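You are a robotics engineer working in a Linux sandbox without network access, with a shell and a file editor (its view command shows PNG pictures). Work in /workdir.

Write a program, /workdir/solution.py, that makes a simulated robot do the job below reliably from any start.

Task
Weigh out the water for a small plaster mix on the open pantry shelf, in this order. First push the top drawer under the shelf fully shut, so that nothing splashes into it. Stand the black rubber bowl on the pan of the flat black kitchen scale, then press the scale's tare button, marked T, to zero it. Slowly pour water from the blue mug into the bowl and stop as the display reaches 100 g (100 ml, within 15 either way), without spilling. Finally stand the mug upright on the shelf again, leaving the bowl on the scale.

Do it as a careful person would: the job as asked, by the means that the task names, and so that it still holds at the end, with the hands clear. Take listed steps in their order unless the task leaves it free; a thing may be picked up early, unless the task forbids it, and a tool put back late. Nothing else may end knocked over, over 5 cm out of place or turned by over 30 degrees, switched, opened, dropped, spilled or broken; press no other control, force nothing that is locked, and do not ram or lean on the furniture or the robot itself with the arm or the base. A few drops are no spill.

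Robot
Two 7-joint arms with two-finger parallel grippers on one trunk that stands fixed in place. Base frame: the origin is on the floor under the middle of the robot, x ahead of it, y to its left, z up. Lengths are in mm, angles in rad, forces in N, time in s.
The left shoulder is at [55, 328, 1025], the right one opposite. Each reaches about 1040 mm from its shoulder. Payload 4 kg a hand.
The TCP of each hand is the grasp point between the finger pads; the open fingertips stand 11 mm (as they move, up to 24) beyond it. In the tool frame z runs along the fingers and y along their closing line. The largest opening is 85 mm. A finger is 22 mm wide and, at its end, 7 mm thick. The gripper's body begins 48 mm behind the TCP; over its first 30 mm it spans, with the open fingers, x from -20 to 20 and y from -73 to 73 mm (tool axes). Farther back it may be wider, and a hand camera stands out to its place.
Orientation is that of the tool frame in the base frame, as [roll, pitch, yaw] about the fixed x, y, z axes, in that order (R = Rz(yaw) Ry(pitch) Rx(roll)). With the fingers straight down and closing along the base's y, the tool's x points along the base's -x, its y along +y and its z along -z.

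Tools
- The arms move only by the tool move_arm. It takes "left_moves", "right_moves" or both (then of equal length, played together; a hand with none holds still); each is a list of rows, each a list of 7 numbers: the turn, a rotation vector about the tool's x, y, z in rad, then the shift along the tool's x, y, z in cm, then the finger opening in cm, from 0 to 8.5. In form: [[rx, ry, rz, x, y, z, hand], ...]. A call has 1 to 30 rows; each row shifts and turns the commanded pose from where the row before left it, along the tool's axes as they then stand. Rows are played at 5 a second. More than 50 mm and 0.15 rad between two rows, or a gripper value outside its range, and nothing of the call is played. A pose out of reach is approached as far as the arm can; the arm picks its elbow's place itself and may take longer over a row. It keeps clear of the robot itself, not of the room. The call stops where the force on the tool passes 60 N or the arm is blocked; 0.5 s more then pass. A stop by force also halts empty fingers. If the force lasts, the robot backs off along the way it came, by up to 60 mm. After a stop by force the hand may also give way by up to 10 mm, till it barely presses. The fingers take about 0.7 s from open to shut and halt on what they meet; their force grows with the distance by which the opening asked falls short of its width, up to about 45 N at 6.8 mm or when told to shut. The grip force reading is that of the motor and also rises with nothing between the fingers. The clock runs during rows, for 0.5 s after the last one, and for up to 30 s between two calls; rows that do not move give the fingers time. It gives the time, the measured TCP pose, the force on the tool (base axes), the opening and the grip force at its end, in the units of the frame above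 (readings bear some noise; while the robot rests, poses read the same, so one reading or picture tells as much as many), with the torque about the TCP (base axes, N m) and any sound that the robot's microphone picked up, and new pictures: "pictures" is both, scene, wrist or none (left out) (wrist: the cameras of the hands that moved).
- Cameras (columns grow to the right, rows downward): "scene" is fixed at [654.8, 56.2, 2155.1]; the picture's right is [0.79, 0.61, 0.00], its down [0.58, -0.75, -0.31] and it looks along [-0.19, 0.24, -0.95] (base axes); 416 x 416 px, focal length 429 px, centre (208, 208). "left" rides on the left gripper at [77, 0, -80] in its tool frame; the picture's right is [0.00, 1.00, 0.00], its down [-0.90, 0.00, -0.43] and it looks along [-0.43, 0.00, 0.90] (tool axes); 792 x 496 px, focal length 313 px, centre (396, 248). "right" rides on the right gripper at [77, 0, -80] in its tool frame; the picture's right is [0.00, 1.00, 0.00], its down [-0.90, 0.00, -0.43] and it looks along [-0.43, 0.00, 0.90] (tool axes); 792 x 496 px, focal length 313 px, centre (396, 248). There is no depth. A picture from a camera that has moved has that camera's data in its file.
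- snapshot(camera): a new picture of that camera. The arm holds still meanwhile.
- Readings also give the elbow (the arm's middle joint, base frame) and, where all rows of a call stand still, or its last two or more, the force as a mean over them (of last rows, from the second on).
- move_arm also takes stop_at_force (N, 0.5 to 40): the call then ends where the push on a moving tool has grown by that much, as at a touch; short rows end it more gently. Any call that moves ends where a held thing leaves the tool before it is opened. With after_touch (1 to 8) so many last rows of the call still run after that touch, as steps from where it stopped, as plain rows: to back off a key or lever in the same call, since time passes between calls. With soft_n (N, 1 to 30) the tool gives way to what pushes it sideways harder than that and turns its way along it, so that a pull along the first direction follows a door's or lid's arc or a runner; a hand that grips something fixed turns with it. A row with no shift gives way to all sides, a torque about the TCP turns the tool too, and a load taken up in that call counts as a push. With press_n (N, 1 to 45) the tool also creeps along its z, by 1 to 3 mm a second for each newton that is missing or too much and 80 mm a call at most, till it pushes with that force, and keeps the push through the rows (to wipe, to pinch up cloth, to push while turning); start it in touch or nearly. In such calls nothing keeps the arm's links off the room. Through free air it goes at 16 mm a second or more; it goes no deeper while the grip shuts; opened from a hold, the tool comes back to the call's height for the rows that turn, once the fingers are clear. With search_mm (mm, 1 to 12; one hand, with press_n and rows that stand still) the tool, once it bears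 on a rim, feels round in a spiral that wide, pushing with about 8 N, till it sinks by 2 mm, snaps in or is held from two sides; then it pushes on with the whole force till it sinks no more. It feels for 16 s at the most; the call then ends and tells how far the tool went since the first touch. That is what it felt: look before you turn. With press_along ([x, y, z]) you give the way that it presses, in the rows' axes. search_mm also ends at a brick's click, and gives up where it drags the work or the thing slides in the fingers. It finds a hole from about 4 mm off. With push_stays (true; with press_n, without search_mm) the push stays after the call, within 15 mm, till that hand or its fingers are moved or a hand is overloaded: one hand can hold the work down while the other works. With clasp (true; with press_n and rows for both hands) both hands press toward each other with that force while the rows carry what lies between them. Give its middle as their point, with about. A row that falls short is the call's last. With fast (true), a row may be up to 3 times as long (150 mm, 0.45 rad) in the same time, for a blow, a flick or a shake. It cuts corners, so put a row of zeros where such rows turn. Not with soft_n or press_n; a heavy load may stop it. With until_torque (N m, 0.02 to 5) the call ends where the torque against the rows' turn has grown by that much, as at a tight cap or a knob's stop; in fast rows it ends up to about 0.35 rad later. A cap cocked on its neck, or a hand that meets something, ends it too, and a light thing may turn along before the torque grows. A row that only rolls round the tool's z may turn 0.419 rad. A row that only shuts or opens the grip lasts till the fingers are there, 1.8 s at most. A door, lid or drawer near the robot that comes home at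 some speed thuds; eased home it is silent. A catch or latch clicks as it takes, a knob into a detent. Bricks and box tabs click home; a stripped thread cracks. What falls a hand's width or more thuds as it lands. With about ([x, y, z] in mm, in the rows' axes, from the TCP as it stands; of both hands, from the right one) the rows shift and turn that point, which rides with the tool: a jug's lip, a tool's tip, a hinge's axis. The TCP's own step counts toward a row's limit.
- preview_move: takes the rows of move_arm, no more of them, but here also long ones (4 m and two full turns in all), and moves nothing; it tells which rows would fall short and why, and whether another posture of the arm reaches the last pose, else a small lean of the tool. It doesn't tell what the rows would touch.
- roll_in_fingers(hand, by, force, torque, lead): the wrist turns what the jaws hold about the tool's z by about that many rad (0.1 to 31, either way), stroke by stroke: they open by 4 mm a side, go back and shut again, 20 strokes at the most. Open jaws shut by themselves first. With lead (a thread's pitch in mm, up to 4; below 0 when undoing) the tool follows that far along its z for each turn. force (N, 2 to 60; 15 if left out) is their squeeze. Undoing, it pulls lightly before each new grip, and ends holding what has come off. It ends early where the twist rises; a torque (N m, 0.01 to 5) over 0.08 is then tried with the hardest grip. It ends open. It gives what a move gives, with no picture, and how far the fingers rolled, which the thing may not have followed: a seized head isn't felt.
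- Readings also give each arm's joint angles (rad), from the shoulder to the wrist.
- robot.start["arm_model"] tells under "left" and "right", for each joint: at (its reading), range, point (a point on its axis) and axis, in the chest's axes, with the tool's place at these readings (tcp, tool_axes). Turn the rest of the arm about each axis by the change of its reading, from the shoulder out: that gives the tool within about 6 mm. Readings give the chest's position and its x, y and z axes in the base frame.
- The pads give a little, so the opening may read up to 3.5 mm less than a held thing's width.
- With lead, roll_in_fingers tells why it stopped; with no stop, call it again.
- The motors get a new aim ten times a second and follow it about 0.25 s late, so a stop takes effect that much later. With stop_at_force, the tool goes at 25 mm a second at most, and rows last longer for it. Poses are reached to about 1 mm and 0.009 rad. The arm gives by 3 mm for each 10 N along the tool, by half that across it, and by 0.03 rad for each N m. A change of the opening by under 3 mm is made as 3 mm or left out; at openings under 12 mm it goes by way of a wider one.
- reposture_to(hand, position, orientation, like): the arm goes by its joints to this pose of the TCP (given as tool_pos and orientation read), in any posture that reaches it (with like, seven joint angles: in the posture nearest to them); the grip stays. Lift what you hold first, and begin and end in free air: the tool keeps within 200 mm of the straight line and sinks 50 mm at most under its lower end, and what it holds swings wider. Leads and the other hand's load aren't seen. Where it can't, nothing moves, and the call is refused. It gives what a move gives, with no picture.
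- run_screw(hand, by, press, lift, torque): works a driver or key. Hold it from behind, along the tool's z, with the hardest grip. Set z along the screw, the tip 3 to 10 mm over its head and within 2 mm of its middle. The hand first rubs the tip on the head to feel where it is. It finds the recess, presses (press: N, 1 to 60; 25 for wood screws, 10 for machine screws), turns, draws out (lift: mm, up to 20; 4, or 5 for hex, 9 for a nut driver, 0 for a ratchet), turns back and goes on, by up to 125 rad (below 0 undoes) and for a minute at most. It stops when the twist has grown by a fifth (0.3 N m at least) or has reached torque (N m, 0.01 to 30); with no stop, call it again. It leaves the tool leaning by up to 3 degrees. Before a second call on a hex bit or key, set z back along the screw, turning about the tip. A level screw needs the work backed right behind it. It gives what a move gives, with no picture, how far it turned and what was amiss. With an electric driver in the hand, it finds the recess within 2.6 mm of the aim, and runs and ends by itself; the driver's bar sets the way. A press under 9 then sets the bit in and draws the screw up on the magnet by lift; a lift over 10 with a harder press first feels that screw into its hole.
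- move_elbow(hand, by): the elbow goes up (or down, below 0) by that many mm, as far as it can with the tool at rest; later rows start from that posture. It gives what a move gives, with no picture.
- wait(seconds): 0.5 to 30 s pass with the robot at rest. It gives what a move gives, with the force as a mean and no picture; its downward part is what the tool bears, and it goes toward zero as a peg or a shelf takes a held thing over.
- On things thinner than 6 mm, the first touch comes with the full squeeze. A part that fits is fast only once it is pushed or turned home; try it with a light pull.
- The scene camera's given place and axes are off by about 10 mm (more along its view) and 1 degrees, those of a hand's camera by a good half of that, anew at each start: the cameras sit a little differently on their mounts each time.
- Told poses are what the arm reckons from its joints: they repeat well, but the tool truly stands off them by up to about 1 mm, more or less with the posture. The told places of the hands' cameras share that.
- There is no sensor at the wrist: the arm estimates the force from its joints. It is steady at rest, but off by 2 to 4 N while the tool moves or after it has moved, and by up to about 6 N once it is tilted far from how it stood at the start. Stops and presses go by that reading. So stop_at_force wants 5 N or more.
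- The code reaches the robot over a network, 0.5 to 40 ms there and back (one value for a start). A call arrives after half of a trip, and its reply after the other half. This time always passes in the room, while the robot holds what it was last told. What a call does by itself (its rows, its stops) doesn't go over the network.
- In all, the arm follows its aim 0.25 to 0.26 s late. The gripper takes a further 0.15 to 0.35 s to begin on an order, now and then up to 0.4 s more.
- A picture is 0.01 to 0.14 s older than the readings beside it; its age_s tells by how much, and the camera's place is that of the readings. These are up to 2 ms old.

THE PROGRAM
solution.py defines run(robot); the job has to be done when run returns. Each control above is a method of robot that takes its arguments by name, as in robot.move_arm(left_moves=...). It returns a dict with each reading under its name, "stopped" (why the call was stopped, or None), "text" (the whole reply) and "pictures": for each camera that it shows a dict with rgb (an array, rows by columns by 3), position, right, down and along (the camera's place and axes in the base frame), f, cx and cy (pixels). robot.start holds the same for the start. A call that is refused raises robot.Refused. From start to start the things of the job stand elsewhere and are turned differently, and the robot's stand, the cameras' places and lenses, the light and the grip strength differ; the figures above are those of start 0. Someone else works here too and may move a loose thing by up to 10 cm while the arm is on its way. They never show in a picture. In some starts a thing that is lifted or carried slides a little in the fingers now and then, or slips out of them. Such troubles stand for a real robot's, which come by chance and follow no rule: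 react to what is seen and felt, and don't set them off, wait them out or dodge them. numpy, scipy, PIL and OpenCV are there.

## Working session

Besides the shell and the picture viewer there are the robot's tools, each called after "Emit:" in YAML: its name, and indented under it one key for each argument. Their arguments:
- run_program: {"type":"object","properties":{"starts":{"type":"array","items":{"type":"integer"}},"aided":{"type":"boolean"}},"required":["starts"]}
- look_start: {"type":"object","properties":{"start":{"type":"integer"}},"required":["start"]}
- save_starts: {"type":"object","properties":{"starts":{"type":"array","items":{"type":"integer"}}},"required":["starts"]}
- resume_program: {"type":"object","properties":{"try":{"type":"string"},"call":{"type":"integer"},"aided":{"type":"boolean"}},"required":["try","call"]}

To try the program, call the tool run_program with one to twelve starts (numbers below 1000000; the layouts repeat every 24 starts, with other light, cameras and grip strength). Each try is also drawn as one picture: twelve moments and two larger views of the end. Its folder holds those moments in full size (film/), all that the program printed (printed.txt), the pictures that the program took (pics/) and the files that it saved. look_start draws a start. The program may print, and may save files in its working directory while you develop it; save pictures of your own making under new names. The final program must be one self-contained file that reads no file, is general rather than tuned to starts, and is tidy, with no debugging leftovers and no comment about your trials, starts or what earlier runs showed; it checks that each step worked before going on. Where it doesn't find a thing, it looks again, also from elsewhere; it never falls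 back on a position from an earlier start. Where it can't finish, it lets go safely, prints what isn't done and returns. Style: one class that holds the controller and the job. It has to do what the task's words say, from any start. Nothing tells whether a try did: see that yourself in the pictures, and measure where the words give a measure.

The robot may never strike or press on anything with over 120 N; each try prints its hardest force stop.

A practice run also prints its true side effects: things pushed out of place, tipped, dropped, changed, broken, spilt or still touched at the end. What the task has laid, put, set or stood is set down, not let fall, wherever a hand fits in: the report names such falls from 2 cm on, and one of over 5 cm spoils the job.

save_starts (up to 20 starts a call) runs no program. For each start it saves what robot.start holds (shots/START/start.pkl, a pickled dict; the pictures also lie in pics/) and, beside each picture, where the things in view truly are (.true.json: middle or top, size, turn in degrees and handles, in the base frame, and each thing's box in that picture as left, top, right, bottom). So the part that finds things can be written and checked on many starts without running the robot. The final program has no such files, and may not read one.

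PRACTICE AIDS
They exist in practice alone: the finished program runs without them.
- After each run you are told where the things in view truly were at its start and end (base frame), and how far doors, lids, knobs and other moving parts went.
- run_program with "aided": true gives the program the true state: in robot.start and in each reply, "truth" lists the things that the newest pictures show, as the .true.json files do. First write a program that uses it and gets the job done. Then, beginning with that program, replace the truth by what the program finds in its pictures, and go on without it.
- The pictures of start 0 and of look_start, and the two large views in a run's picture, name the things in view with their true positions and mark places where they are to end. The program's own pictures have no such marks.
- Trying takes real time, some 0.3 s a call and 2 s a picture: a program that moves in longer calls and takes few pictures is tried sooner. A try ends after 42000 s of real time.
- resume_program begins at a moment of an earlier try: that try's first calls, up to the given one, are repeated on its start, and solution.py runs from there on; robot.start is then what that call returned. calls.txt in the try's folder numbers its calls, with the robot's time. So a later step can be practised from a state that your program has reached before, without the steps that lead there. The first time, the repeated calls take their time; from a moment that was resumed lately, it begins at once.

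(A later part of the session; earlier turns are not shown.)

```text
truly, at the start (base frame, mm): top pantry drawer middle [718.0, 15.0, 805.0], slid to 100.0 (shut 0.0, open 430.0); rubber bowl middle [721.0, -205.0, 1064.0], turned -171.0 degrees; kitchen scale pan top [858.0, 30.0, 1052.0], turned -90.0 degrees; kitchen scale tare button middle [754.0, -25.0, 1053.0], slid to -0.0 (shut 0.0, open 2.0); mug middle [955.0, 212.0, 1081.0], turned -79.0 degrees; pantry shelf top [796.0, 29.0, 1034.0], turned -90.0 degrees
truly, at the end (base frame, mm): rubber bowl middle [859.0, 37.0, 1082.0], turned -152.0 degrees; kitchen scale pan top [858.0, 30.0, 1052.0], turned -90.0 degrees; kitchen scale tare button middle [754.0, -25.0, 1053.0], slid to -0.0 (shut 0.0, open 2.0); mug middle [953.0, 214.0, 1081.0], turned -79.0 degrees; pantry shelf top [796.0, 29.0, 1034.0], turned -90.0 degrees
truly, parts that move: top pantry drawer slides from 0 (shut) to 430 (open) mm: 100 at the start, -0 to 100 on the way, -0 at the end; kitchen scale tare button slides from 0 (shut) to 2 (open) mm: -0 at the start, -0 to 2 on the way, -0 at the end
251.7]   v39 READ 0 (1.0,) tilt 43.1
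[ 1465|251.7]   v40 gauge 0.25 [2.1 2.8 1.1] [ 1.8 -0.9  0. ] w 78.0 (array([3.4, 0.4, 3. ]), 44, np.float64(41.9))
[ 1630|253.3]   v41 READ 4 (1.0,) tilt 45.8
[ 1660|253.3]   v42 gauge 0.33 [-1.5 -1.3 -1.5] [-0. -0. -0.] w 78.0 (array([1.9, 1. , 3.4]), 47, np.float64(45.3))
[ 1984|255.8]   v43 READ 28 (0.98,) tilt 49.0
[ 2010|255.8]   v44 gauge 0.32 [-0.3 -0.3  0.9] [-0.  0.  0.] w 78.0 (array([2.3, 0.8, 2.3]), 51, np.float64(48.7))
[ 2222|257.4]   v45 READ 37 (0.99,) tilt 51.9
[ 2257|257.4]   v46 gauge 0.34 [ 1.   0.6 -1.1] [-0.  0. -0.] w 78.0 (array([2.8, 0.5, 2.8]), 54, np.float64(51.6))
[ 2511|259.2]   v47 READ 54 (0.99,) tilt 54.5
[ 2545|259.2]   v48 gauge 0.34 [-0.7 -0.  -0.1] [ 0.  0. -0.] w 78.0 (array([2. , 1.8, 3. ]), 56, np.float64(54.2))
[ 2890|261.6]   v49 READ 73 (0.99,) tilt 57.1
[ 2934|261.6]   v50 gauge 0.34 [ 0.4 -0.5  0.3] [-0.  0.  0.] w 78.0 (array([2.1, 1.7, 2.4]), 59, np.float64(56.9))
[ 3159|263.4]   v51 READ 82 (1.0,) tilt 59.7
[ 3204|263.4]   v52 gauge 0.32 [-0.4  0.7 -0.2] [ 0. -0. -0.] w 78.0 (array([2. , 1.3, 2.2]), 61, np.float64(59.4))
[ 3539|266.0]   v53 READ 97 (0.97,) tilt 61.3
[ 3565|266.0]   v54 gauge 0.27 [-1.   1.4 -1.6] [ 0.  0. -0.] w 78.0 (array([ 2.3,  0.6, -0.6]), 63, np.float64(60.9))
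[ 3947|271.1]   v55 READ 91 (0.99,) tilt 47.3
[ 3951|271.1]   v56 gauge 0.3 [ 0.8 -1.8  2. ] [ 0.  0. -0.] w 78.0 (array([2.1, 1.1, 3.1]), 49, np.float64(47.1))
[ 3951|271.1] == put_back
[ 4089|278.0]   v57 gauge 0.31 [-0.1  1.7 -1.7] [-0.  0. -0.] w 78.0 (array([ 2.3, -0.6,  1.4]), 4, np.float64(0.2))
[ 4106|282.0]   v58 gauge 0.23 [ 0.1 -0.1 -0.2] [-0.  0. -0.] w 78.0 (array([ 2.5, -0.3,  2.2]), 4, np.float64(0.4))
[ 4117|284.3]   v59 gauge 0.32 [ 0.6 -1.7  2.1] [ 0. -0.  0.] w 78.0 (array([ 1. , -1.5,  4.2]), 4, np.float64(0.4))
[ 4127|286.3]   v60 gauge 0.36 [-0.1  0.4 -0.3] [-0.  0.  0.] w 78.0 (array([ 1.5, -1.4,  3.2]), 4, np.float64(0.0))
[ 4137|289.1]   feel left 6 True [-206.9  158.2   52.1] to go 34.7 F [0.4, 3.9, -0.5] []
[ 4142|290.3]   feel left 6 True [-206.9  157.8   51.9] to go 34.5 F [-0.6, 3.9, 1.2] []
[ 4196|312.4] == survey
[ 4198|312.4]   v61 scene mug True (0.53, 0.53) q0.62 [-206.8  159.6    0. ] err [1.5 4.5 0. ] -2.7deg
[ 4199|312.4]   v61 scene scale True (0.95, 0.95) q0.86 [-8.2 44.8  0. ] err [-2.3 -0.5  0. ] 1.2deg
[ 4199|312.4]   v61 scene bowl True (0.4, 0.4) q0.48 [-11.5  59.9  18. ] err [ 1.4 -4.4  0. ]
the display last showed 91 g
[ 4199|312.4] END setbacks 0

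start 33: the program ran to its end; ended at 326 s after 223 calls; force stops 0; side effects: none; picture: runs/023_start33/film.png
truly, at the start (base frame, mm): top pantry drawer middle [718.0, 15.0, 805.0], slid to 100.0 (shut 0.0, open 430.0); rubber bowl middle [621.0, -349.0, 1064.0], turned -7.0 degrees; kitchen scale pan top [728.0, -164.0, 1052.0], turned -90.0 degrees; kitchen scale tare button middle [624.0, -219.0, 1053.0], slid to -0.0 (shut 0.0, open 2.0); mug middle [743.0, 13.0, 1081.0], turned -167.0 degrees; kitchen scale middle [710.0, -164.0, 1043.0], turned -90.0 degrees
truly, at the end (base frame, mm): top pantry drawer middle [818.0, 15.0, 805.0], slid to -0.0 (shut 0.0, open 430.0); rubber bowl middle [727.0, -165.0, 1082.0], turned 24.0 degrees; kitchen scale pan top [728.0, -164.0, 1052.0], turned -90.0 degrees; kitchen scale tare button middle [624.0, -219.0, 1053.0], slid to -0.0 (shut 0.0, open 2.0); mug middle [743.0, 13.0, 1081.0], turned -168.0 degrees; pantry shelf top [796.0, 29.0, 1034.0], turned -90.0 degrees
truly, parts that move: top pantry drawer slides from 0 (shut) to 430 (open) mm: 100 at the start, -0 to 100 on the way, -0 at the end; kitchen scale tare button slides from 0 (shut) to 2 (open) mm: -0 at the start, -0 to 2 on the way, -0 at the end
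44.2))
[ 2187|237.1]   v49 READ 11 (1.0,) tilt 47.7
[ 2217|237.1]   v50 gauge 0.57 [0.1 0.3 0.1] [ 0.  0. -0.] w 78.0 (array([-1.2, -1.7,  0.9]), 49, np.float64(47.5))
[ 2441|238.8]   v51 READ 29 (0.97,) tilt 50.7
[ 2472|238.8]   v52 gauge 0.57 [0.3 0.3 0.5] [ 0. -0.  0.] w 78.0 (array([-0.5, -1.6,  0.8]), 52, np.float64(50.8))
[ 2699|240.4]   v53 READ 43 (0.97,) tilt 53.3
[ 2738|240.4]   v54 gauge 0.55 [ 2.8  0.7 -0.4] [ 0.6 -1.9  0. ] w 78.0 (array([-2.4, -0.6,  2.1]), 55, np.float64(54.7))
[ 2965|242.2]   v55 READ 60 (0.93,) tilt 57.5
[ 3008|242.2]   v56 gauge 0.55 [ 0.4 -0.7  0.5] [-0. -0.  0.] w 78.0 (array([-1.9, -1.9,  1.6]), 57, np.float64(57.3))
[ 3236|243.9]   v57 READ 75 (0.96,) tilt 60.1
[ 3280|243.9]   v58 gauge 0.59 [ 0.1  1.  -0.3] [ 0.3 -1.  -0. ] w 78.0 (array([-2.9, -1.9,  1.8]), 60, np.float64(61.0))
[ 3508|245.6]   v59 READ 89 (0.91,) tilt 63.2
[ 3530|245.6]   v60 gauge 0.55 [ 0.5 -0.1  0.2] [ 0.  0. -0.] w 78.0 (array([-2.6, -1.8,  2.1]), 62, np.float64(63.3))
[ 3732|247.1]   v61 READ 100 (0.93,) tilt 64.3
[ 3755|247.1]   v62 gauge 0.55 [ 0.1  0.1 -0.4] [-0. -0.  0.] w 78.0 (array([-1.7, -1.2,  1.9]), 63, np.float64(64.3))
[ 4129|252.7]   v63 READ 95 (0.92,) tilt 50.3
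[ 4132|252.7]   v64 gauge 0.55 [-3.2 -0.7  0.3] [-0.6  1.9 -0. ] w 78.0 (array([-1.5, -2.5,  1.4]), 49, np.float64(48.7))
[ 4132|252.7] == put_back
[ 4285|264.7]   v65 gauge 0.57 [ 0.7 -0.4 -0.6] [0. 0. 0.] w 78.0 (array([-0.9, -1.7,  1.3]), 1, np.float64(0.2))
[ 4299|268.3]   v66 gauge 0.57 [0.7 0.1 0.2] [ 0. -0.  0.] w 78.0 (array([-0.6, -2.6,  1.4]), 2, np.float64(0.1))
[ 4308|270.7]   v67 gauge 0.64 [-0.2 -0.2 -0.2] [0. 0. 0.] w 78.0 (array([-0.2, -1.9,  1.6]), 2, np.float64(0.0))
[ 4315|271.9]   v68 gauge 0.59 [0.2 0.2 0.3] [-0.  0.  0.] w 78.0 (array([-0.8, -2.3,  1.8]), 2, np.float64(0.1))
[ 4323|274.7]   feel right 6 True [  4.4 -40.4  70.3] to go 32.4 F [1.9, 0.2, -0.5] []
[ 4360|292.7] == survey
[ 4362|292.7]   v69 scene mug True (0.52, 0.52) q0.55 [  4.3 -39.1   0. ] err [ 0.7 -1.   0. ] 2.3deg
[ 4363|292.7]   v69 scene scale True (0.96, 0.96) q0.88 [185.  -88.9   0. ] err [0.4 0.3 0. ] -0.2deg
[ 4363|292.7]   v69 scene bowl False (0.34, 0.2) qNone  
[ 4363|292.7] PLAN lookout_ways left 0.6 [ -75.  -373.9  292.1] veer 32 dip 33 []
[ 4396|309.4] PLAN lookout_ways right 0.6 [  75.  -373.9  292.1] veer -38 dip 33 []
[ 4429|325.5]   v70 left bowl True (0.55, 0.49) q0.56 [186.7 -70.4  18. ] err [1.  1.7 0. ]
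the display last showed 95 g
[ 4429|325.5] END setbacks 0

start 34: the program ran to its end; ended at 385 s after 241 calls; force stops 0; side effects: none; picture: runs/023_start34/film.png
truly, at the start (base frame, mm): top pantry drawer middle [718.0, 15.0, 805.0], slid to 100.0 (shut 0.0, open 430.0); rubber bowl middle [614.0, -283.0, 1064.0], turned -75.0 degrees; kitchen scale pan top [829.0, 30.0, 1052.0], turned -90.0 degrees; mug middle [799.0, 426.0, 1081.0], turned -153.0 degrees; pantry shelf top [796.0, 29.0, 1034.0], turned -90.0 degrees
truly, at the end (base frame, mm): top pantry drawer middle [818.0, 15.0, 805.0], slid to -0.0 (shut 0.0, open 430.0); rubber bowl middle [829.0, 33.0, 1082.0], turned -46.0 degrees; kitchen scale pan top [829.0, 30.0, 1052.0], turned -90.0 degrees; kitchen scale tare button middle [725.0, -25.0, 1053.0], slid to -0.0 (shut 0.0, open 2.0); mug middle [656.0, 281.0, 1081.0], turned -109.0 degrees; pantry shelf top [796.0, 29.0, 1034.0], turned -90.0 degrees
truly, parts that move: top pantry drawer slides from 0 (shut) to 430 (open) mm: 100 at the start, -0 to 100 on the way, -0 at the end; kitchen scale tare button slides from 0 (shut) to 2 (open) mm: -0 at the start, -0 to 2 on the way, -0 at the end
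 0.34 [1.1 0.8 0.6] [ 0.9 -0.4 -0. ] w 78.0 (array([ 3.4, -0.5,  1. ]), 48, np.float64(44.5))
[ 1973|296.2]   v44 READ 23 (0.96,) tilt 48.1
[ 1996|296.2]   v45 gauge 0.29 [-0.1  0.4 -0.5] [-0.  0.  0.] w 78.0 (array([ 3.4, -0.6,  1.5]), 51, np.float64(47.9))
[ 2208|297.7]   v46 READ 41 (0.98,) tilt 51.1
[ 2230|297.7]   v47 gauge 0.37 [ 0.  -0.1  0.3] [-0.  0. -0.] w 78.0 (array([3.6, 0.1, 1.6]), 54, np.float64(51.0))
[ 2458|299.3]   v48 READ 58 (0.98,) tilt 53.7
[ 2490|299.3]   v49 gauge 0.34 [ 0.1 -0.4  0.8] [-0. -0.  0.] w 78.0 (array([3.7, 0.6, 1. ]), 57, np.float64(53.6))
[ 2719|300.9]   v50 READ 72 (0.98,) tilt 56.3
[ 2765|300.9]   v51 gauge 0.34 [ 0.7  2.  -0.6] [ 0.9 -0.4 -0. ] w 78.0 (array([4.6, 0.4, 0.6]), 60, np.float64(55.4))
[ 3004|302.7]   v52 READ 89 (0.97,) tilt 58.3
[ 3050|302.7]   v53 gauge 0.33 [-0.3 -0.3 -0.1] [-0.  0.  0.] w 78.0 (array([3.9, 1.3, 0.3]), 62, np.float64(58.2))
[ 3390|305.2]   v54 READ 102 (0.98,) tilt 59.3
[ 3414|305.2]   v55 gauge 0.3 [-0.1  0.5 -0.3] [ 0. -0. -0.] w 78.0 (array([4.4, 1.1, 0.3]), 63, np.float64(59.1))
[ 3841|310.2]   v56 READ 96 (0.96,) tilt 45.3
[ 3853|310.2]   v57 gauge 0.33 [ 0.5 -0.3 -0.1] [-0. -0.  0.] w 78.0 (array([ 4.4, -0.2,  1.2]), 50, np.float64(45.5))
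[ 3853|310.2] == put_back
[ 4056|316.9]   v58 gauge 0.33 [-0.6 -0.7 -0.4] [0. 0. 0.] w 78.0 (array([ 1.3, -2.5,  2.4]), 6, np.float64(0.2))
[ 4094|320.8]   v59 gauge 0.38 [0.1 0.2 0.3] [0. 0. 0.] w 78.0 (array([ 1.7, -2.9,  2.9]), 6, np.float64(0.1))
[ 4109|324.0]   v60 gauge 0.3 [-0.9 -0.4 -0.6] [ 0. -0. -0.] w 78.0 (array([ 1. , -1.2,  2.3]), 6, np.float64(0.1))
[ 4134|326.8]   v61 gauge 0.33 [1.  0.5 0.6] [-0.  0.  0.] w 78.0 (array([ 1.1, -2.3,  2.4]), 6, np.float64(0.1))
[ 4144|329.3]   feel left 6 True [-258.  -136.1   52.6] to go 34.6 F [-0.5, 0.4, -3.0] []
[ 4148|330.4]   feel left 6 True [-257.5 -135.6   51.7] to go 33.7 F [-1.6, 0.0, -4.4] []
[ 4211|355.9] == survey
[ 4213|355.9]   v62 scene mug True (0.56, 0.56) q0.42 [-255.8 -133.8    0. ] err [5.1 2.8 0. ] -2.2deg
[ 4213|355.9]   v62 scene scale True (0.99, 0.99) q0.92 [ 4.4 16.1  0. ] err [-2.2  1.2  0. ] 0.5deg
[ 4214|355.9]   v62 scene bowl False (0.34, 0.13) qNone  
[ 4214|355.9] PLAN lookout_ways left 0.5 [ -75.  -373.9  292.1] veer 30 dip 32 []
[ 4253|373.1] PLAN lookout_ways right 0.6 [ 150.  -373.9  292.1] veer -32 dip 32 []
[ 4284|385.5]   v63 left bowl True (0.58, 0.45) q0.56 [ 0.9 30.8 18. ] err [-2.6 -2.   0. ]
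the display last showed 96 g
[ 4284|385.5] END setbacks 0

start 36: the program ran to its end; ended at 353 s after 222 calls; force stops 0; side effects: none; picture: runs/023_start36/film.png
truly, at the start (base frame, mm): top pantry drawer middle [768.0, -35.0, 805.0], slid to 100.0 (shut 0.0, open 430.0); rubber bowl middle [779.0, -268.0, 1064.0], turned -80.0 degrees; kitchen scale pan top [778.0, 142.0, 1052.0], turned -90.0 degrees; mug middle [911.0, 423.0, 1081.0], turned 112.0 degrees; pantry shelf top [846.0, -21.0, 1034.0], turned -90.0 degrees; kitchen scale middle [760.0, 142.0, 1043.0], turned -90.0 degrees
truly, at the end (base frame, mm): top pantry drawer middle [868.0, -35.0, 805.0], slid to -0.0 (shut 0.0, open 430.0); rubber bowl middle [777.0, 141.0, 1082.0], turned -82.0 degrees; kitchen scale pan top [778.0, 142.0, 1052.0], turned -90.0 degrees; mug middle [767.0, 374.0, 1081.0], turned 121.0 degrees; pantry shelf top [846.0, -21.0, 1034.0], turned -90.0 degrees
truly, parts that move: top pantry drawer slides from 0 (shut) to 430 (open) mm: 100 at the start, -0 to 100 on the way, -0 at the end; kitchen scale tare button slides from 0 (shut) to 2 (open) mm: -0 at the start, -0 to 2 on the way, -0 at the end
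3, 0.53) q0.69 [-153.3  -73.3   18. ] err [6.1 5.3 0. ]
[ 2045|291.3]   v43 READ 14 (0.94,) tilt 44.4
[ 2072|291.3]   v44 gauge 0.5 [-0.6  2.2  0.6] [1.9 0.7 0. ] w 78.1 (array([ 0.5, -1. ,  0.8]), 48, np.float64(46.0))
[ 2311|293.3]   v45 READ 23 (0.95,) tilt 49.2
[ 2347|293.3]   v46 gauge 0.65 [ 0.9 -2.   0.2] [-0.9 -0.4 -0. ] w 78.1 (array([ 1.8, -2. ,  0.8]), 51, np.float64(48.8))
[ 2686|295.8]   v47 READ 42 (0.96,) tilt 51.4
[ 2728|295.8]   v48 gauge 0.7 [-0.1 -0.1 -0.3] [ 0.  0. -0.] w 78.1 (array([ 1.2, -2. ,  0.7]), 53, np.float64(51.2))
[ 3098|298.4]   v49 READ 60 (0.94,) tilt 54.0
[ 3137|298.4]   v50 gauge 0.68 [-0.1  0.3  0.1] [ 0. -0.  0.] w 78.1 (array([ 0.9, -1.8, -0.2]), 56, np.float64(54.0))
[ 3380|300.2]   v51 READ 69 (0.94,) tilt 56.7
[ 3403|300.2]   v52 gauge 0.61 [-0.2 -0.6 -0.2] [-0.  0.  0.] w 78.1 (array([ 1. , -2.4, -0.4]), 59, np.float64(56.6))
[ 3613|301.7]   v53 READ 84 (0.94,) tilt 59.3
[ 3636|301.7]   v54 gauge 0.61 [ 0.2 -0.2 -0.6] [ 0.  0. -0.] w 78.1 (array([ 0.8, -2.1,  0.4]), 62, np.float64(59.5))
[ 3840|303.3]   v55 READ 94 (0.94,) tilt 60.8
[ 3863|303.3]   v56 gauge 0.66 [0.2 0.3 0.3] [ 0.  0. -0.] w 78.1 (array([ 1.2, -1.8,  0. ]), 63, np.float64(60.7))
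[ 4044|304.9]   v57 READ 103 (0.86,) tilt 61.7
[ 4064|304.9]   v58 gauge 0.61 [-0.3  0.6  0.4] [ 0.  0. -0.] w 78.1 (array([ 0.3, -1.9, -0.2]), 64, np.float64(61.7))
[ 4254|311.0]   v59 READ 98 (0.94,) tilt 47.7
[ 4257|311.0]   v60 gauge 0.68 [-0.1 -0.5 -0.1] [ 0. -0. -0.] w 78.1 (array([ 1.5, -1.5,  0.4]), 50, np.float64(48.1))
[ 4257|311.0] == put_back
[ 4320|318.7]   v61 gauge 0.61 [ 0.1  0.2 -0.3] [-0.  0.  0.] w 78.1 (array([ 1.2, -0.1,  1.1]), 3, np.float64(0.1))
[ 4340|322.7]   v62 gauge 0.57 [-0.  -0.1  0.1] [-0. -0. -0.] w 78.1 (array([0.5, 0.8, 1.4]), 3, np.float64(0.1))
[ 4350|325.9]   v63 gauge 0.57 [-0.3  0.3 -1.6] [0. 0. 0.] w 77.5 (array([2. , 1.2, 1.8]), 3, np.float64(0.1))
[ 4357|328.1]   v64 gauge 0.61 [ 0.2 -0.2 -0.3] [ 0. -0. -0.] w 77.5 (array([1.4, 2.1, 1.7]), 3, np.float64(0.3))
[ 4366|331.0]   feel left 6 True [-376.3  -81.2   52.2] to go 32.2 F [-0.9, -0.4, -1.3] []
[ 4408|353.1] == survey
[ 4410|353.1]   v65 scene mug True (0.65, 0.65) q0.36 [-375.5  -80.8    0. ] err [ 0.6 -1.1  0. ] -2.3deg
[ 4410|353.1]   v65 scene scale True (0.89, 0.89) q0.64 [-156.2  -88.4    0. ] err [4.1 7.2 0. ] -0.7deg
[ 4410|353.1]   v65 scene bowl True (0.6, 0.5) q0.35 [-153.3  -73.3   18. ] err [6.1 5.3 0. ]
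the display last showed 98 g
[ 4410|353.1] END setbacks 0

start 39: the program ran to its end; ended at 301 s after 204 calls; force stops 0; side effects: none; picture: runs/023_start39/film.png
truly, at the start (base frame, mm): top pantry drawer middle [554.0, -532.0, 805.0], slid to 100.0 (shut 0.0, open 430.0); rubber bowl middle [571.0, -844.0, 1064.0], turned -69.0 degrees; kitchen scale pan top [701.0, -658.0, 1052.0], turned -135.0 degrees; mug middle [817.0, -499.0, 1081.0], turned 122.0 degrees; pantry shelf top [619.0, -577.0, 1034.0], turned -135.0 degrees; hinge plate middle [522.0, -539.0, 769.0], turned 101.0 degrees; kitchen scale middle [688.0, -646.0, 1043.0], turned -135.0 degrees
truly, at the end (base frame, mm): top pantry drawer middle [625.0, -603.0, 805.0], slid to -0.0 (shut 0.0, open 430.0); rubber bowl middle [698.0, -654.0, 1082.0], turned -39.0 degrees; kitchen scale pan top [701.0, -658.0, 1052.0], turned -135.0 degrees; kitchen scale tare button middle [588.0, -624.0, 1053.0], slid to -0.0 (shut 0.0, open 2.0); mug middle [811.0, -496.0, 1081.0], turned 123.0 degrees; pantry shelf top [619.0, -577.0, 1034.0], turned -135.0 degrees; kitchen scale middle [688.0, -646.0, 1043.0], turned -135.0 degrees
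truly, parts that move: top pantry drawer slides from 0 (shut) to 430 (open) mm: 100 at the start, -0 to 100 on the way, -0 at the end; kitchen scale tare button slides from 0 (shut) to 2 (open) mm: -0 at the start, -0 to 1.4 on the way, -0 at the end
] [ 0. -0.  0.] w 78.0 (array([ 0.3,  0.5, -0.1]), 45, np.float64(38.1))
[ 1791|220.8]   v42 READ 14 (0.85,) tilt 42.4
[ 1815|220.8]   v43 gauge 0.43 [0.1 0.1 0.1] [ 0.  0. -0.] w 78.0 (array([-0.7, -0.6,  0.8]), 49, np.float64(42.0))
[ 2083|222.8]   v44 READ 33 (0.84,) tilt 46.0
[ 2103|222.8]   v45 gauge 0.48 [-0.4  0.4  0.1] [-0. -0.  0.] w 78.0 (array([-0.5,  0. ,  0.6]), 53, np.float64(45.7))
[ 2379|224.8]   v46 READ 52 (0.84,) tilt 49.2
[ 2413|224.8]   v47 gauge 0.52 [0.4 0.3 0.6] [-0.  0.  0.] w 78.0 (array([-0.6, -0.6,  1.2]), 56, np.float64(48.8))
[ 2627|226.5]   v48 READ 66 (0.84,) tilt 52.0
[ 2659|226.5]   v49 gauge 0.43 [-1.   0.2 -0.6] [ 0.  0. -0.] w 78.0 (array([-1. , -0.2,  1.2]), 59, np.float64(51.6))
[ 2892|228.2]   v50 READ 81 (0.85,) tilt 54.7
[ 2933|228.2]   v51 gauge 0.55 [ 1.4 -0.7  1.2] [-0.  0. -0.] w 78.0 (array([-0.9,  0. ,  1. ]), 61, np.float64(54.4))
[ 3285|230.7]   v52 READ 98 (0.82,) tilt 56.4
[ 3312|230.7]   v53 gauge 0.48 [-0.8  0.  -0.9] [-0. -0. -0.] w 78.0 (array([-1.1, -0.3,  0.9]), 63, np.float64(56.0))
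[ 3769|237.3]   v54 READ 97 (0.82,) tilt 42.4
[ 3773|237.3]   v55 gauge 0.55 [ 0.4 -0.2 -0.3] [ 0. -0.  0.] w 78.0 (array([-0.8,  0.7,  0.9]), 49, np.float64(42.2))
[ 3773|237.3] == put_back
[ 4034|247.6]   v56 gauge 0.55 [ 0.5 -0.9 -0.1] [-0.  0. -0.] w 78.0 (array([0.3, 0.2, 1.4]), 9, np.float64(0.4))
[ 4048|251.0]   v57 gauge 0.64 [-0.1  0.2  0.2] [ 0. -0.  0.] w 78.0 (array([ 0.4, -0.6,  1.5]), 9, np.float64(0.3))
[ 4059|253.3]   v58 gauge 0.45 [-0.2  0.3 -0.2] [-0.  0.  0.] w 78.0 (array([ 0.6, -1.1,  1.3]), 9, np.float64(0.4))
[ 4069|255.1]   v59 gauge 0.55 [ 0.5 -0.1  0.6] [ 0.  0. -0.] w 78.0 (array([ 0. , -0.5,  2.1]), 9, np.float64(0.5))
[ 4077|257.6]   feel right 6 True [-192.8   99.8   74.1] to go 38.5 F [0.1, -2.5, -2.6] []
[ 4082|258.8]   feel right 6 True [-192.8   99.5   74.1] to go 38.5 F [-0.4, -2.4, -1.8] []
[ 4495|276.5] == survey
[ 4499|276.5]   v60 scene mug True (0.39, 0.39) q0.35 [-193.7  100.6    0. ] err [-1.1  3.   0. ] 0.8deg
[ 4500|276.5]   v60 scene scale True (0.98, 0.98) q0.89 [-6.2 96.2  0. ] err [-2.7 -2.2  0. ] 0.7deg
[ 4500|276.5]   v60 scene bowl False (0.37, 0.24) qNone  
[ 4500|276.5] PLAN lookout_ways left 0.5 [ -75.  -373.9  292.1] veer 15 dip 32 []
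[ 4671|290.1] PLAN lookout_ways right 0.8 [  75.  -373.9  292.1] veer -37 dip 32 []
[ 4812|301.3]   v61 left bowl True (0.59, 0.47) q0.38 [ -4.6 114.8  18. ] err [0.3 3.7 0. ]
the display last showed 97 g
[ 4812|301.3] END setbacks 0

start 40: the program ran to its end; ended at 294 s after 201 calls; force stops 0; side effects: none; picture: runs/023_start40/film.png
truly, at the start (base frame, mm): top pantry drawer middle [718.0, 15.0, 805.0], slid to 100.0 (shut 0.0, open 430.0); rubber bowl middle [753.0, -366.0, 1064.0], turned 78.0 degrees; kitchen scale pan top [728.0, -156.0, 1052.0], turned -90.0 degrees; mug middle [780.0, 91.0, 1081.0], turned 123.0 degrees; pantry shelf top [796.0, 29.0, 1034.0], turned -90.0 degrees; kitchen scale middle [710.0, -156.0, 1043.0], turned -90.0 degrees
truly, at the end (base frame, mm): top pantry drawer middle [818.0, 15.0, 805.0], slid to -0.0 (shut 0.0, open 430.0); rubber bowl middle [728.0, -158.0, 1082.0], turned 95.0 degrees; kitchen scale pan top [728.0, -156.0, 1052.0], turned -90.0 degrees; kitchen scale tare button middle [624.0, -211.0, 1053.0], slid to -0.0 (shut 0.0, open 2.0); mug middle [750.0, 76.0, 1081.0], turned 155.0 degrees; pantry shelf top [796.0, 29.0, 1034.0], turned -90.0 degrees
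truly, parts that move: top pantry drawer slides from 0 (shut) to 430 (open) mm: 100 at the start, -0 to 100 on the way, -0 at the end; kitchen scale tare button slides from 0 (shut) to 2 (open) mm: -0 at the start, -0 to 0.9 on the way, -0 at the end
.5 0.1] [ 0.  0. -0.] w 76.9 (array([ 2.7, -0.5, -0.2]), 41, np.float64(35.9))
[ 1682|234.1]   v40 READ 0 (1.0,) tilt 40.3
[ 1702|234.1]   v41 gauge 0.43 [-0.6 -1.2 -0.3] [ 0.  0. -0.] w 76.9 (array([ 2.9, -1. , -0.1]), 45, np.float64(40.1))
[ 1903|235.9]   v42 READ 12 (1.0,) tilt 44.2
[ 1927|235.9]   v43 gauge 0.43 [ 0.1 -0.3  0. ] [-0.  0. -0.] w 76.9 (array([ 2.4, -0.8, -0.2]), 49, np.float64(44.0))
[ 2171|237.7]   v44 READ 33 (1.0,) tilt 47.6
[ 2203|237.7]   v45 gauge 0.45 [0.2 0.6 0.5] [ 0. -0.  0.] w 76.9 (array([ 2.5, -1.6, -0.7]), 53, np.float64(47.5))
[ 2478|239.6]   v46 READ 51 (1.0,) tilt 50.6
[ 2511|239.6]   v47 gauge 0.33 [ 0.1 -0.5 -1. ] [-0. -0. -0.] w 76.9 (array([ 2.9, -1.9, -1. ]), 56, np.float64(50.4))
[ 2748|241.3]   v48 READ 66 (1.0,) tilt 53.3
[ 2795|241.3]   v49 gauge 0.36 [ 0.3 -0.4  0.9] [-0. -0.  0.] w 76.9 (array([ 2.3, -2. , -1.5]), 58, np.float64(53.3))
[ 3046|243.1]   v50 READ 81 (1.0,) tilt 55.9
[ 3084|243.1]   v51 gauge 0.38 [ 0.1  0.3 -0.1] [-0. -0. -0.] w 76.9 (array([ 2. , -1.8, -1.5]), 61, np.float64(55.5))
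[ 3320|244.8]   v52 READ 95 (0.99,) tilt 57.7
[ 3346|244.8]   v53 gauge 0.38 [ 0.1 -1.6  0.4] [-1.  -0.2 -0. ] w 76.9 (array([ 3. , -1.8, -1.7]), 62, np.float64(56.4))
[ 3556|246.4]   v54 READ 102 (0.99,) tilt 57.8
[ 3579|246.4]   v55 gauge 0.36 [ 0.1 -0.2  0.1] [0. 0. 0.] w 76.9 (array([ 2.4, -2.6, -1.4]), 64, np.float64(57.7))
[ 4043|253.1]   v56 READ 98 (0.99,) tilt 43.8
[ 4046|253.1]   v57 gauge 0.4 [-0.7  0.7 -0.8] [ 0. -0. -0.] w 76.9 (array([ 2.7, -1.1, -1. ]), 50, np.float64(43.6))
[ 4046|253.1] == put_back
[ 4212|260.5]   v58 gauge 0.4 [0.6 0.8 0.1] [-0. -0.  0.] w 76.9 (array([2. , 0.4, 1.3]), 7, np.float64(0.2))
[ 4240|264.8]   v59 gauge 0.38 [ 0.1 -0.  -0.4] [ 0. -0.  0.] w 76.9 (array([1.5, 1.7, 0.8]), 7, np.float64(0.3))
[ 4251|267.3]   v60 gauge 0.36 [0.  0.2 0.3] [-0. -0.  0.] w 76.9 (array([1.4, 1.5, 1.7]), 7, np.float64(0.3))
[ 4267|269.2]   v61 gauge 0.38 [ 0.  -0.3 -0.4] [-0.  0. -0.] w 76.9 (array([1.9, 1.9, 1.1]), 7, np.float64(0.3))
[ 4275|271.9]   feel right 6 True [-48.  -10.3  63.2] to go 33.8 F [-1.7, 0.9, 0.4] []
[ 4330|293.8] == survey
[ 4333|293.8]   v62 scene mug True (0.22, -0.28) q0.48 [-38.2 -31.6   0. ] err [ 2.7 -1.   0. ] 8.5deg
[ 4333|293.8]   v62 scene scale True (0.96, 0.96) q0.79 [180.  -89.6   0. ] err [-2.8 -0.5  0. ] 0.5deg
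[ 4333|293.8]   v62 scene bowl True (0.67, 0.67) q0.4 [182.3 -73.   18. ] err [-2.5 -1.9  0. ]
the display last showed 98 g
[ 4333|293.8] END setbacks 1

start 41: the program ran to its end; ended at 304 s after 198 calls; force stops 0; side effects: none; picture: runs/023_start41/film.png
truly, at the start (base frame, mm): top pantry drawer middle [718.0, -35.0, 805.0], slid to 100.0 (shut 0.0, open 430.0); rubber bowl middle [602.0, -405.0, 1064.0], turned 157.0 degrees; kitchen scale pan top [681.0, -20.0, 1052.0], turned -90.0 degrees; mug middle [656.0, 401.0, 1081.0], turned 93.0 degrees; pantry shelf top [796.0, -21.0, 1034.0], turned -90.0 degrees; kitchen scale middle [663.0, -20.0, 1043.0], turned -90.0 degrees
truly, at the end (base frame, mm): top pantry drawer middle [818.0, -35.0, 805.0], slid to -0.0 (shut 0.0, open 430.0); rubber bowl middle [676.0, -20.0, 1082.0], turned -140.0 degrees; kitchen scale pan top [681.0, -20.0, 1052.0], turned -90.0 degrees; mug middle [653.0, 399.0, 1081.0], turned 94.0 degrees; pantry shelf top [796.0, -21.0, 1034.0], turned -90.0 degrees
truly, parts that move: top pantry drawer slides from 0 (shut) to 430 (open) mm: 100 at the start, 0 to 100 on the way, -0 at the end; kitchen scale tare button slides from 0 (shut) to 2 (open) mm: -0 at the start, -0 to 1 on the way, -0 at the end
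w 78.0 (array([ 3.1, -2.6, -1.2]), 40, np.float64(39.0))
[ 1493|249.1]   v37 READ 0 (0.98,) tilt 42.8
[ 1512|249.1]   v38 gauge 0.43 [0.7 0.7 0.9] [-0.  0.  0.] w 78.0 (array([ 3.5, -3.2, -1.7]), 44, np.float64(43.0))
[ 1667|250.8]   v39 READ 3 (0.98,) tilt 46.4
[ 1695|250.8]   v40 gauge 0.39 [ 0.2  0.1 -0. ] [0. 0. 0.] w 78.0 (array([ 3.1, -3.3, -1.6]), 48, np.float64(46.5))
[ 1911|252.4]   v41 READ 20 (0.95,) tilt 49.6
[ 1941|252.4]   v42 gauge 0.41 [ 2.7 -1.3  0.1] [-0.9 -1.8  0. ] w 78.0 (array([ 4. , -4.8, -2.1]), 51, np.float64(48.0))
[ 2181|254.1]   v43 READ 39 (0.95,) tilt 51.0
[ 2210|254.1]   v44 gauge 0.43 [-0.1 -0.9 -1.5] [-0. -0. -0.] w 78.0 (array([ 2.9, -3.7, -2.4]), 54, np.float64(51.2))
[ 2435|255.7]   v45 READ 54 (0.95,) tilt 53.6
[ 2467|255.7]   v46 gauge 0.34 [0.4 0.3 0.7] [-0. -0.  0.] w 78.0 (array([ 3.7, -3.6, -3.7]), 57, np.float64(53.8))
[ 2700|257.4]   v47 READ 70 (0.96,) tilt 56.3
[ 2744|257.4]   v48 gauge 0.25 [0.2 0.  0.5] [ 0. -0. -0.] w 78.0 (array([ 3.2, -4.7, -3.1]), 59, np.float64(56.5))
[ 2990|259.2]   v49 READ 85 (0.97,) tilt 58.9
[ 3031|259.2]   v50 gauge 0.41 [-0.7  0.   0.3] [-0.4 -0.9 -0. ] w 78.0 (array([ 1.6, -4.4, -2.5]), 62, np.float64(58.1))
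[ 3249|260.9]   v51 READ 98 (0.95,) tilt 59.5
[ 3280|260.9]   v52 gauge 0.36 [ 0.1 -0.8 -0.1] [ 0.  0. -0.] w 78.0 (array([ 1.3, -4.6, -2.4]), 64, np.float64(59.9))
[ 3808|267.4]   v53 READ 96 (0.95,) tilt 45.5
[ 3811|267.4]   v54 gauge 0.5 [-1.9  1.6 -0. ] [ 0.4  0.9 -0. ] w 78.0 (array([ 2.6, -3.8, -0.9]), 50, np.float64(46.7))
[ 3811|267.4] == put_back
[ 4023|274.9]   v55 gauge 0.32 [ 2.1 -0.5  0.8] [0. 0. 0.] w 78.0 (array([ 6.1, -0.7,  3.1]), 4, np.float64(0.3))
[ 4037|278.1]   v56 gauge 0.32 [ 0.2  0.1 -0.2] [-0. -0. -0.] w 78.0 (array([6.1, 1. , 2.3]), 4, np.float64(0.5))
[ 4049|280.6]   v57 gauge 0.3 [-0.1  0.2  0.3] [-0.  0.  0.] w 78.0 (array([5.4, 1.2, 3.3]), 4, np.float64(0.4))
[ 4071|285.4]   v58 gauge 0.45 [-1.5  0.7 -0.6] [ 0. -0.  0.] w 78.0 (array([2.9, 2.9, 2.2]), 4, np.float64(0.3))
[ 4081|288.3]   feel left 6 True [-403.5 -131.8   52.1] to go 32.7 F [-0.6, 2.0, -2.7] []
[ 4122|304.2] == survey
[ 4124|304.2]   v59 scene mug True (0.24, 0.24) q0.51 [-405.2 -131.7    0. ] err [-5.3  1.4  0. ] -8.4deg
[ 4125|304.2]   v59 scene scale True (0.88, 0.88) q0.81 [  -3.9 -127.3    0. ] err [-4.1 -2.8  0. ] 1.7deg
[ 4125|304.2]   v59 scene bowl True (0.7, 0.61) q0.31 [  -0.7 -116.3   18. ] err [-0.9 -4.8  0. ]
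the display last showed 96 g
[ 4125|304.2] END setbacks 0

start 44: the program ran to its end; ended at 679 s after 394 calls; force stops 0; side effects: none; picture: runs/023_start44/film.png
truly, at the start (base frame, mm): top pantry drawer middle [768.0, 65.0, 805.0], slid to 100.0 (shut 0.0, open 430.0); rubber bowl middle [815.0, -261.0, 1064.0], turned 27.0 degrees; kitchen scale pan top [778.0, 137.0, 1052.0], turned -90.0 degrees; mug middle [880.0, 466.0, 1081.0], turned 152.0 degrees; pantry shelf top [846.0, 79.0, 1034.0], turned -90.0 degrees; kitchen scale middle [760.0, 137.0, 1043.0], turned -90.0 degrees
truly, at the end (base frame, mm): top pantry drawer middle [868.0, 65.0, 805.0], slid to -0.0 (shut 0.0, open 430.0); rubber bowl middle [775.0, 140.0, 1082.0], turned 41.0 degrees; kitchen scale pan top [778.0, 137.0, 1052.0], turned -90.0 degrees; kitchen scale tare button middle [674.0, 82.0, 1053.0], slid to -0.0 (shut 0.0, open 2.0); mug middle [869.0, 468.0, 1081.0], turned 152.0 degrees; pantry shelf top [846.0, 79.0, 1034.0], turned -90.0 degrees
truly, parts that move: top pantry drawer slides from 0 (shut) to 430 (open) mm: 100 at the start, -0 to 100 on the way, -0 at the end; kitchen scale tare button slides from 0 (shut) to 2 (open) mm: -0 at the start, -0 to 2 on the way, -0 at the end
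[ 3.2,  0.6, -0.1]), 8, np.float64(0.1))
[ 4487|562.9]   feel left 6 True [-376.7   48.7   74.6] to go 35.9 F [1.7, -0.7, -1.5] []
[ 4491|564.1]   feel left 6 True [-376.7   48.2   74.4] to go 35.7 F [1.7, -1.0, -1.1] []
[ 4538|582.1] == survey
[ 4541|582.1]   v70 scene mug True (0.59, 0.59) q0.6 [-376.9   50.2    0. ] err [ 0.6 10.5  0. ] 1.5deg
[ 4541|582.1]   v70 scene scale True (0.94, 0.94) q0.82 [-58.9 -86.1   0. ] err [-2.9  1.4  0. ] 1.0deg
[ 4541|582.1]   v70 scene bowl False (0.32, 0.16) qNone  
[ 4541|582.1] PLAN lookout_ways left 1.6 [ -75.  -423.9  292.1] veer 25 dip 32 []
[ 4570|601.3] PLAN lookout_ways right 1.0 [ 150.  -373.9  292.1] veer -31 dip 32 []
[ 4597|616.7]   v71 left bowl True (0.62, 0.47) q0.48 [-45.3 -44.7  18. ] err [-0.4 10.8  0. ]
[ 4597|616.7] == place_bowl
[ 4597|616.7] PLAN bowl_ways left 2.0 [  3.  -79.   74.2] veer -1 dip 49 []
[ 4612|625.1]   v73 left bowl True (0.74, 0.72) q0.33 [-45.1 -55.1  18. ] err [-0.2  0.4  0. ]
[ 4612|625.1]   bay 0.15 err [-3.3  4.8  0. ] 0.3deg
[ 4612|625.1] PLAN bowl_ways left 2.0 [ 10.3 -75.9  74.2] veer 14 dip 49 []
[ 4618|629.7]   feel left 12 False [   7.5 -105.4  108.3] to go 0.4 F [1.0, -0.6, 1.1] []
[ 4621|630.7]   v74 left bowl True (0.72, 0.72) q0.6 [-45.3 -55.1  18. ] err [-0.4  0.5  0. ]
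[ 4621|630.7]   bay 0.1 err [-3.3  4.8  0. ] 0.3deg
[ 4627|634.4]   feel left 10 False [  9.2 -75.7  74.6] to go 1.0 F [0.1, -0.9, 2.8] []
[ 4630|635.7]   grip left 6.7 39.7
[ 4644|641.0]   v75 left scale True (0.25, 0.22) q0.18 [-57.1 -86.7   0. ] err [-1.1  0.8  0. ] -0.1deg
[ 4653|644.2]   feel left 6 True [ -18.9 -113.8   74.3] to go 30.1 F [1.5, 0.5, 1.1] []
[ 4666|650.1]   v76 left scale True (0.68, 0.66) q0.56 [-55.9 -85.    0. ] err [0.2 2.5 0. ] -0.0deg
[ 4667|650.1]   v76 left bowl True (0.68, 0.66) q0.42 [-58.5 -71.6  18. ] err [0.5 0.9 0. ]
[ 4667|650.1]   bay 0.14 err [-3.3  4.8  0. ] 0.3deg
[ 4678|657.7] == survey
[ 4680|657.7]   v77 scene mug True (0.58, 0.58) q0.59 [-376.9   50.2    0. ] err [ 0.6 10.5  0. ] 1.5deg
[ 4681|657.7]   v77 scene scale True (0.96, 0.96) q0.79 [-55.9 -85.    0. ] err [0.2 2.5 0. ] -0.0deg
[ 4681|657.7]   v77 scene bowl False (0.37, 0.1) qNone  
[ 4681|657.7] PLAN lookout_ways left 0.6 [-150.  -373.9  292.1] veer 14 dip 32 []
[ 4695|667.4] PLAN lookout_ways right 0.9 [  62.  -377.4  292.1] veer -10 dip 32 []
[ 4712|678.8]   v78 left bowl True (0.61, 0.42) q0.29 [-58.1 -62.7  18. ] err [0.8 9.8 0. ]
the display last showed 95 g
[ 4712|678.8] END setbacks 7

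start 46: the program ran to its end; ended at 302 s after 201 calls; force stops 0; side effects: none; picture: runs/023_start46/film.png
truly, at the start (base frame, mm): top pantry drawer middle [718.0, -85.0, 805.0], slid to 100.0 (shut 0.0, open 430.0); rubber bowl middle [694.0, -277.0, 1064.0], turned 177.0 degrees; kitchen scale pan top [635.0, -70.0, 1052.0], turned -90.0 degrees; kitchen scale tare button middle [531.0, -125.0, 1053.0], slid to -0.0 (shut 0.0, open 2.0); mug middle [621.0, 285.0, 1081.0], turned 53.0 degrees; pantry shelf top [796.0, -71.0, 1034.0], turned -90.0 degrees; kitchen scale middle [617.0, -70.0, 1043.0], turned -90.0 degrees
truly, at the end (base frame, mm): top pantry drawer middle [818.0, -85.0, 805.0], slid to -0.0 (shut 0.0, open 430.0); rubber bowl middle [637.0, -70.0, 1082.0], turned -162.0 degrees; kitchen scale pan top [635.0, -70.0, 1052.0], turned -90.0 degrees; mug middle [622.0, 285.0, 1081.0], turned 54.0 degrees; pantry shelf top [796.0, -71.0, 1034.0], turned -90.0 degrees
truly, parts that move: top pantry drawer slides from 0 (shut) to 430 (open) mm: 100 at the start, -0 to 100 on the way, -0 at the end; kitchen scale tare button slides from 0 (shut) to 2 (open) mm: -0 at the start, -0 to 1.3 on the way, -0 at the end
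0.  0. -0.] w 76.8 (array([3. , 1.4, 5.2]), 44, np.float64(42.7))
[ 1403|245.6]   v40 READ 0 (0.98,) tilt 46.4
[ 1429|245.6]   v41 gauge 0.52 [-0.2  0.  -0.9] [ 0.  0. -0.] w 76.8 (array([3. , 1.6, 5. ]), 47, np.float64(46.4))
[ 1628|247.2]   v42 READ 14 (0.96,) tilt 49.6
[ 1659|247.2]   v43 gauge 0.52 [ 0.5 -0.3  0.8] [ 0.  0. -0.] w 76.8 (array([3.6, 1. , 5.3]), 50, np.float64(49.5))
[ 1906|249.1]   v44 READ 37 (0.96,) tilt 52.3
[ 1931|249.1]   v45 gauge 0.57 [-2.8  2.2  0.1] [1.3 1.5 0. ] w 76.8 (array([2.8, 1.3, 6. ]), 53, np.float64(53.8))
[ 2137|250.7]   v46 READ 49 (0.98,) tilt 56.5
[ 2170|250.7]   v47 gauge 0.61 [ 1.1 -0.9 -0.1] [-0.7 -0.7  0. ] w 76.8 (array([2.7, 1.2, 5.8]), 56, np.float64(55.7))
[ 2383|252.3]   v48 READ 64 (0.98,) tilt 58.4
[ 2419|252.3]   v49 gauge 0.68 [ 0.1  0.4 -0.3] [ 0.  0. -0.] w 76.8 (array([2.8, 0.5, 5.6]), 58, np.float64(58.2))
[ 2649|253.9]   v50 READ 80 (0.97,) tilt 61.0
[ 2693|253.9]   v51 gauge 0.64 [ 0.1 -0.5  0.4] [ 0.  0. -0.] w 76.8 (array([2.8, 0. , 5.5]), 61, np.float64(60.9))
[ 2914|255.7]   v52 READ 94 (0.97,) tilt 62.9
[ 2958|255.7]   v53 gauge 0.59 [-0.2  0.3 -1. ] [0. 0. 0.] w 76.8 (array([ 2.5, -0.4,  6.1]), 63, np.float64(62.6))
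[ 3191|257.5]   v54 READ 102 (0.98,) tilt 63.8
[ 3226|257.5]   v55 gauge 0.64 [0.1 0.3 1.4] [-0.  0.  0.] w 76.8 (array([ 2.5, -0.6,  6.1]), 64, np.float64(63.8))
[ 3612|263.2]   v56 READ 97 (0.99,) tilt 49.8
[ 3626|263.2]   v57 gauge 0.66 [ 0.  -0.4 -0.5] [-0. -0.  0.] w 76.8 (array([2.7, 1.9, 5.8]), 50, np.float64(49.8))
[ 3626|263.2] == put_back
[ 3811|270.8]   v58 gauge 0.48 [ 0.2  0.1 -0.2] [-0. -0. -0.] w 76.8 (array([-0.3,  6.3,  2.2]), 0, np.float64(0.2))
[ 3826|274.0]   v59 gauge 0.48 [ 0.4 -0.4 -0.4] [-0. -0. -0.] w 76.8 (array([-2. ,  5.2,  1.5]), 0, np.float64(0.1))
[ 3839|276.4]   v60 gauge 0.45 [-0.4  0.   0.4] [0. 0. 0.] w 76.8 (array([-2.6,  4.6,  2.6]), 0, np.float64(0.1))
[ 3859|280.2]   v61 gauge 0.64 [0.4 0.2 0. ] [ 0.  0. -0.] w 76.8 (array([-4.9,  3.2,  2.2]), 0, np.float64(0.3))
[ 3868|282.7]   feel left 6 True [-337.8 -192.    50. ] to go 32.2 F [-0.6, -0.7, -3.1] []
[ 3926|302.3] == survey
[ 3931|302.3]   v62 scene mug True (0.65, 0.65) q0.53 [-337.7 -192.8    0. ] err [-0.7  0.7  0. ] 17.9deg
[ 3931|302.3]   v62 scene scale True (0.99, 0.99) q0.9 [   1.3 -180.6    0. ] err [-1.4  6.3  0. ] -0.0deg
[ 3931|302.3]   v62 scene bowl True (0.39, 0.42) q0.52 [   3.8 -167.1   18. ] err [ 1.1 -0.2  0. ]
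the display last showed 97 g
[ 3931|302.3] END setbacks 1
```

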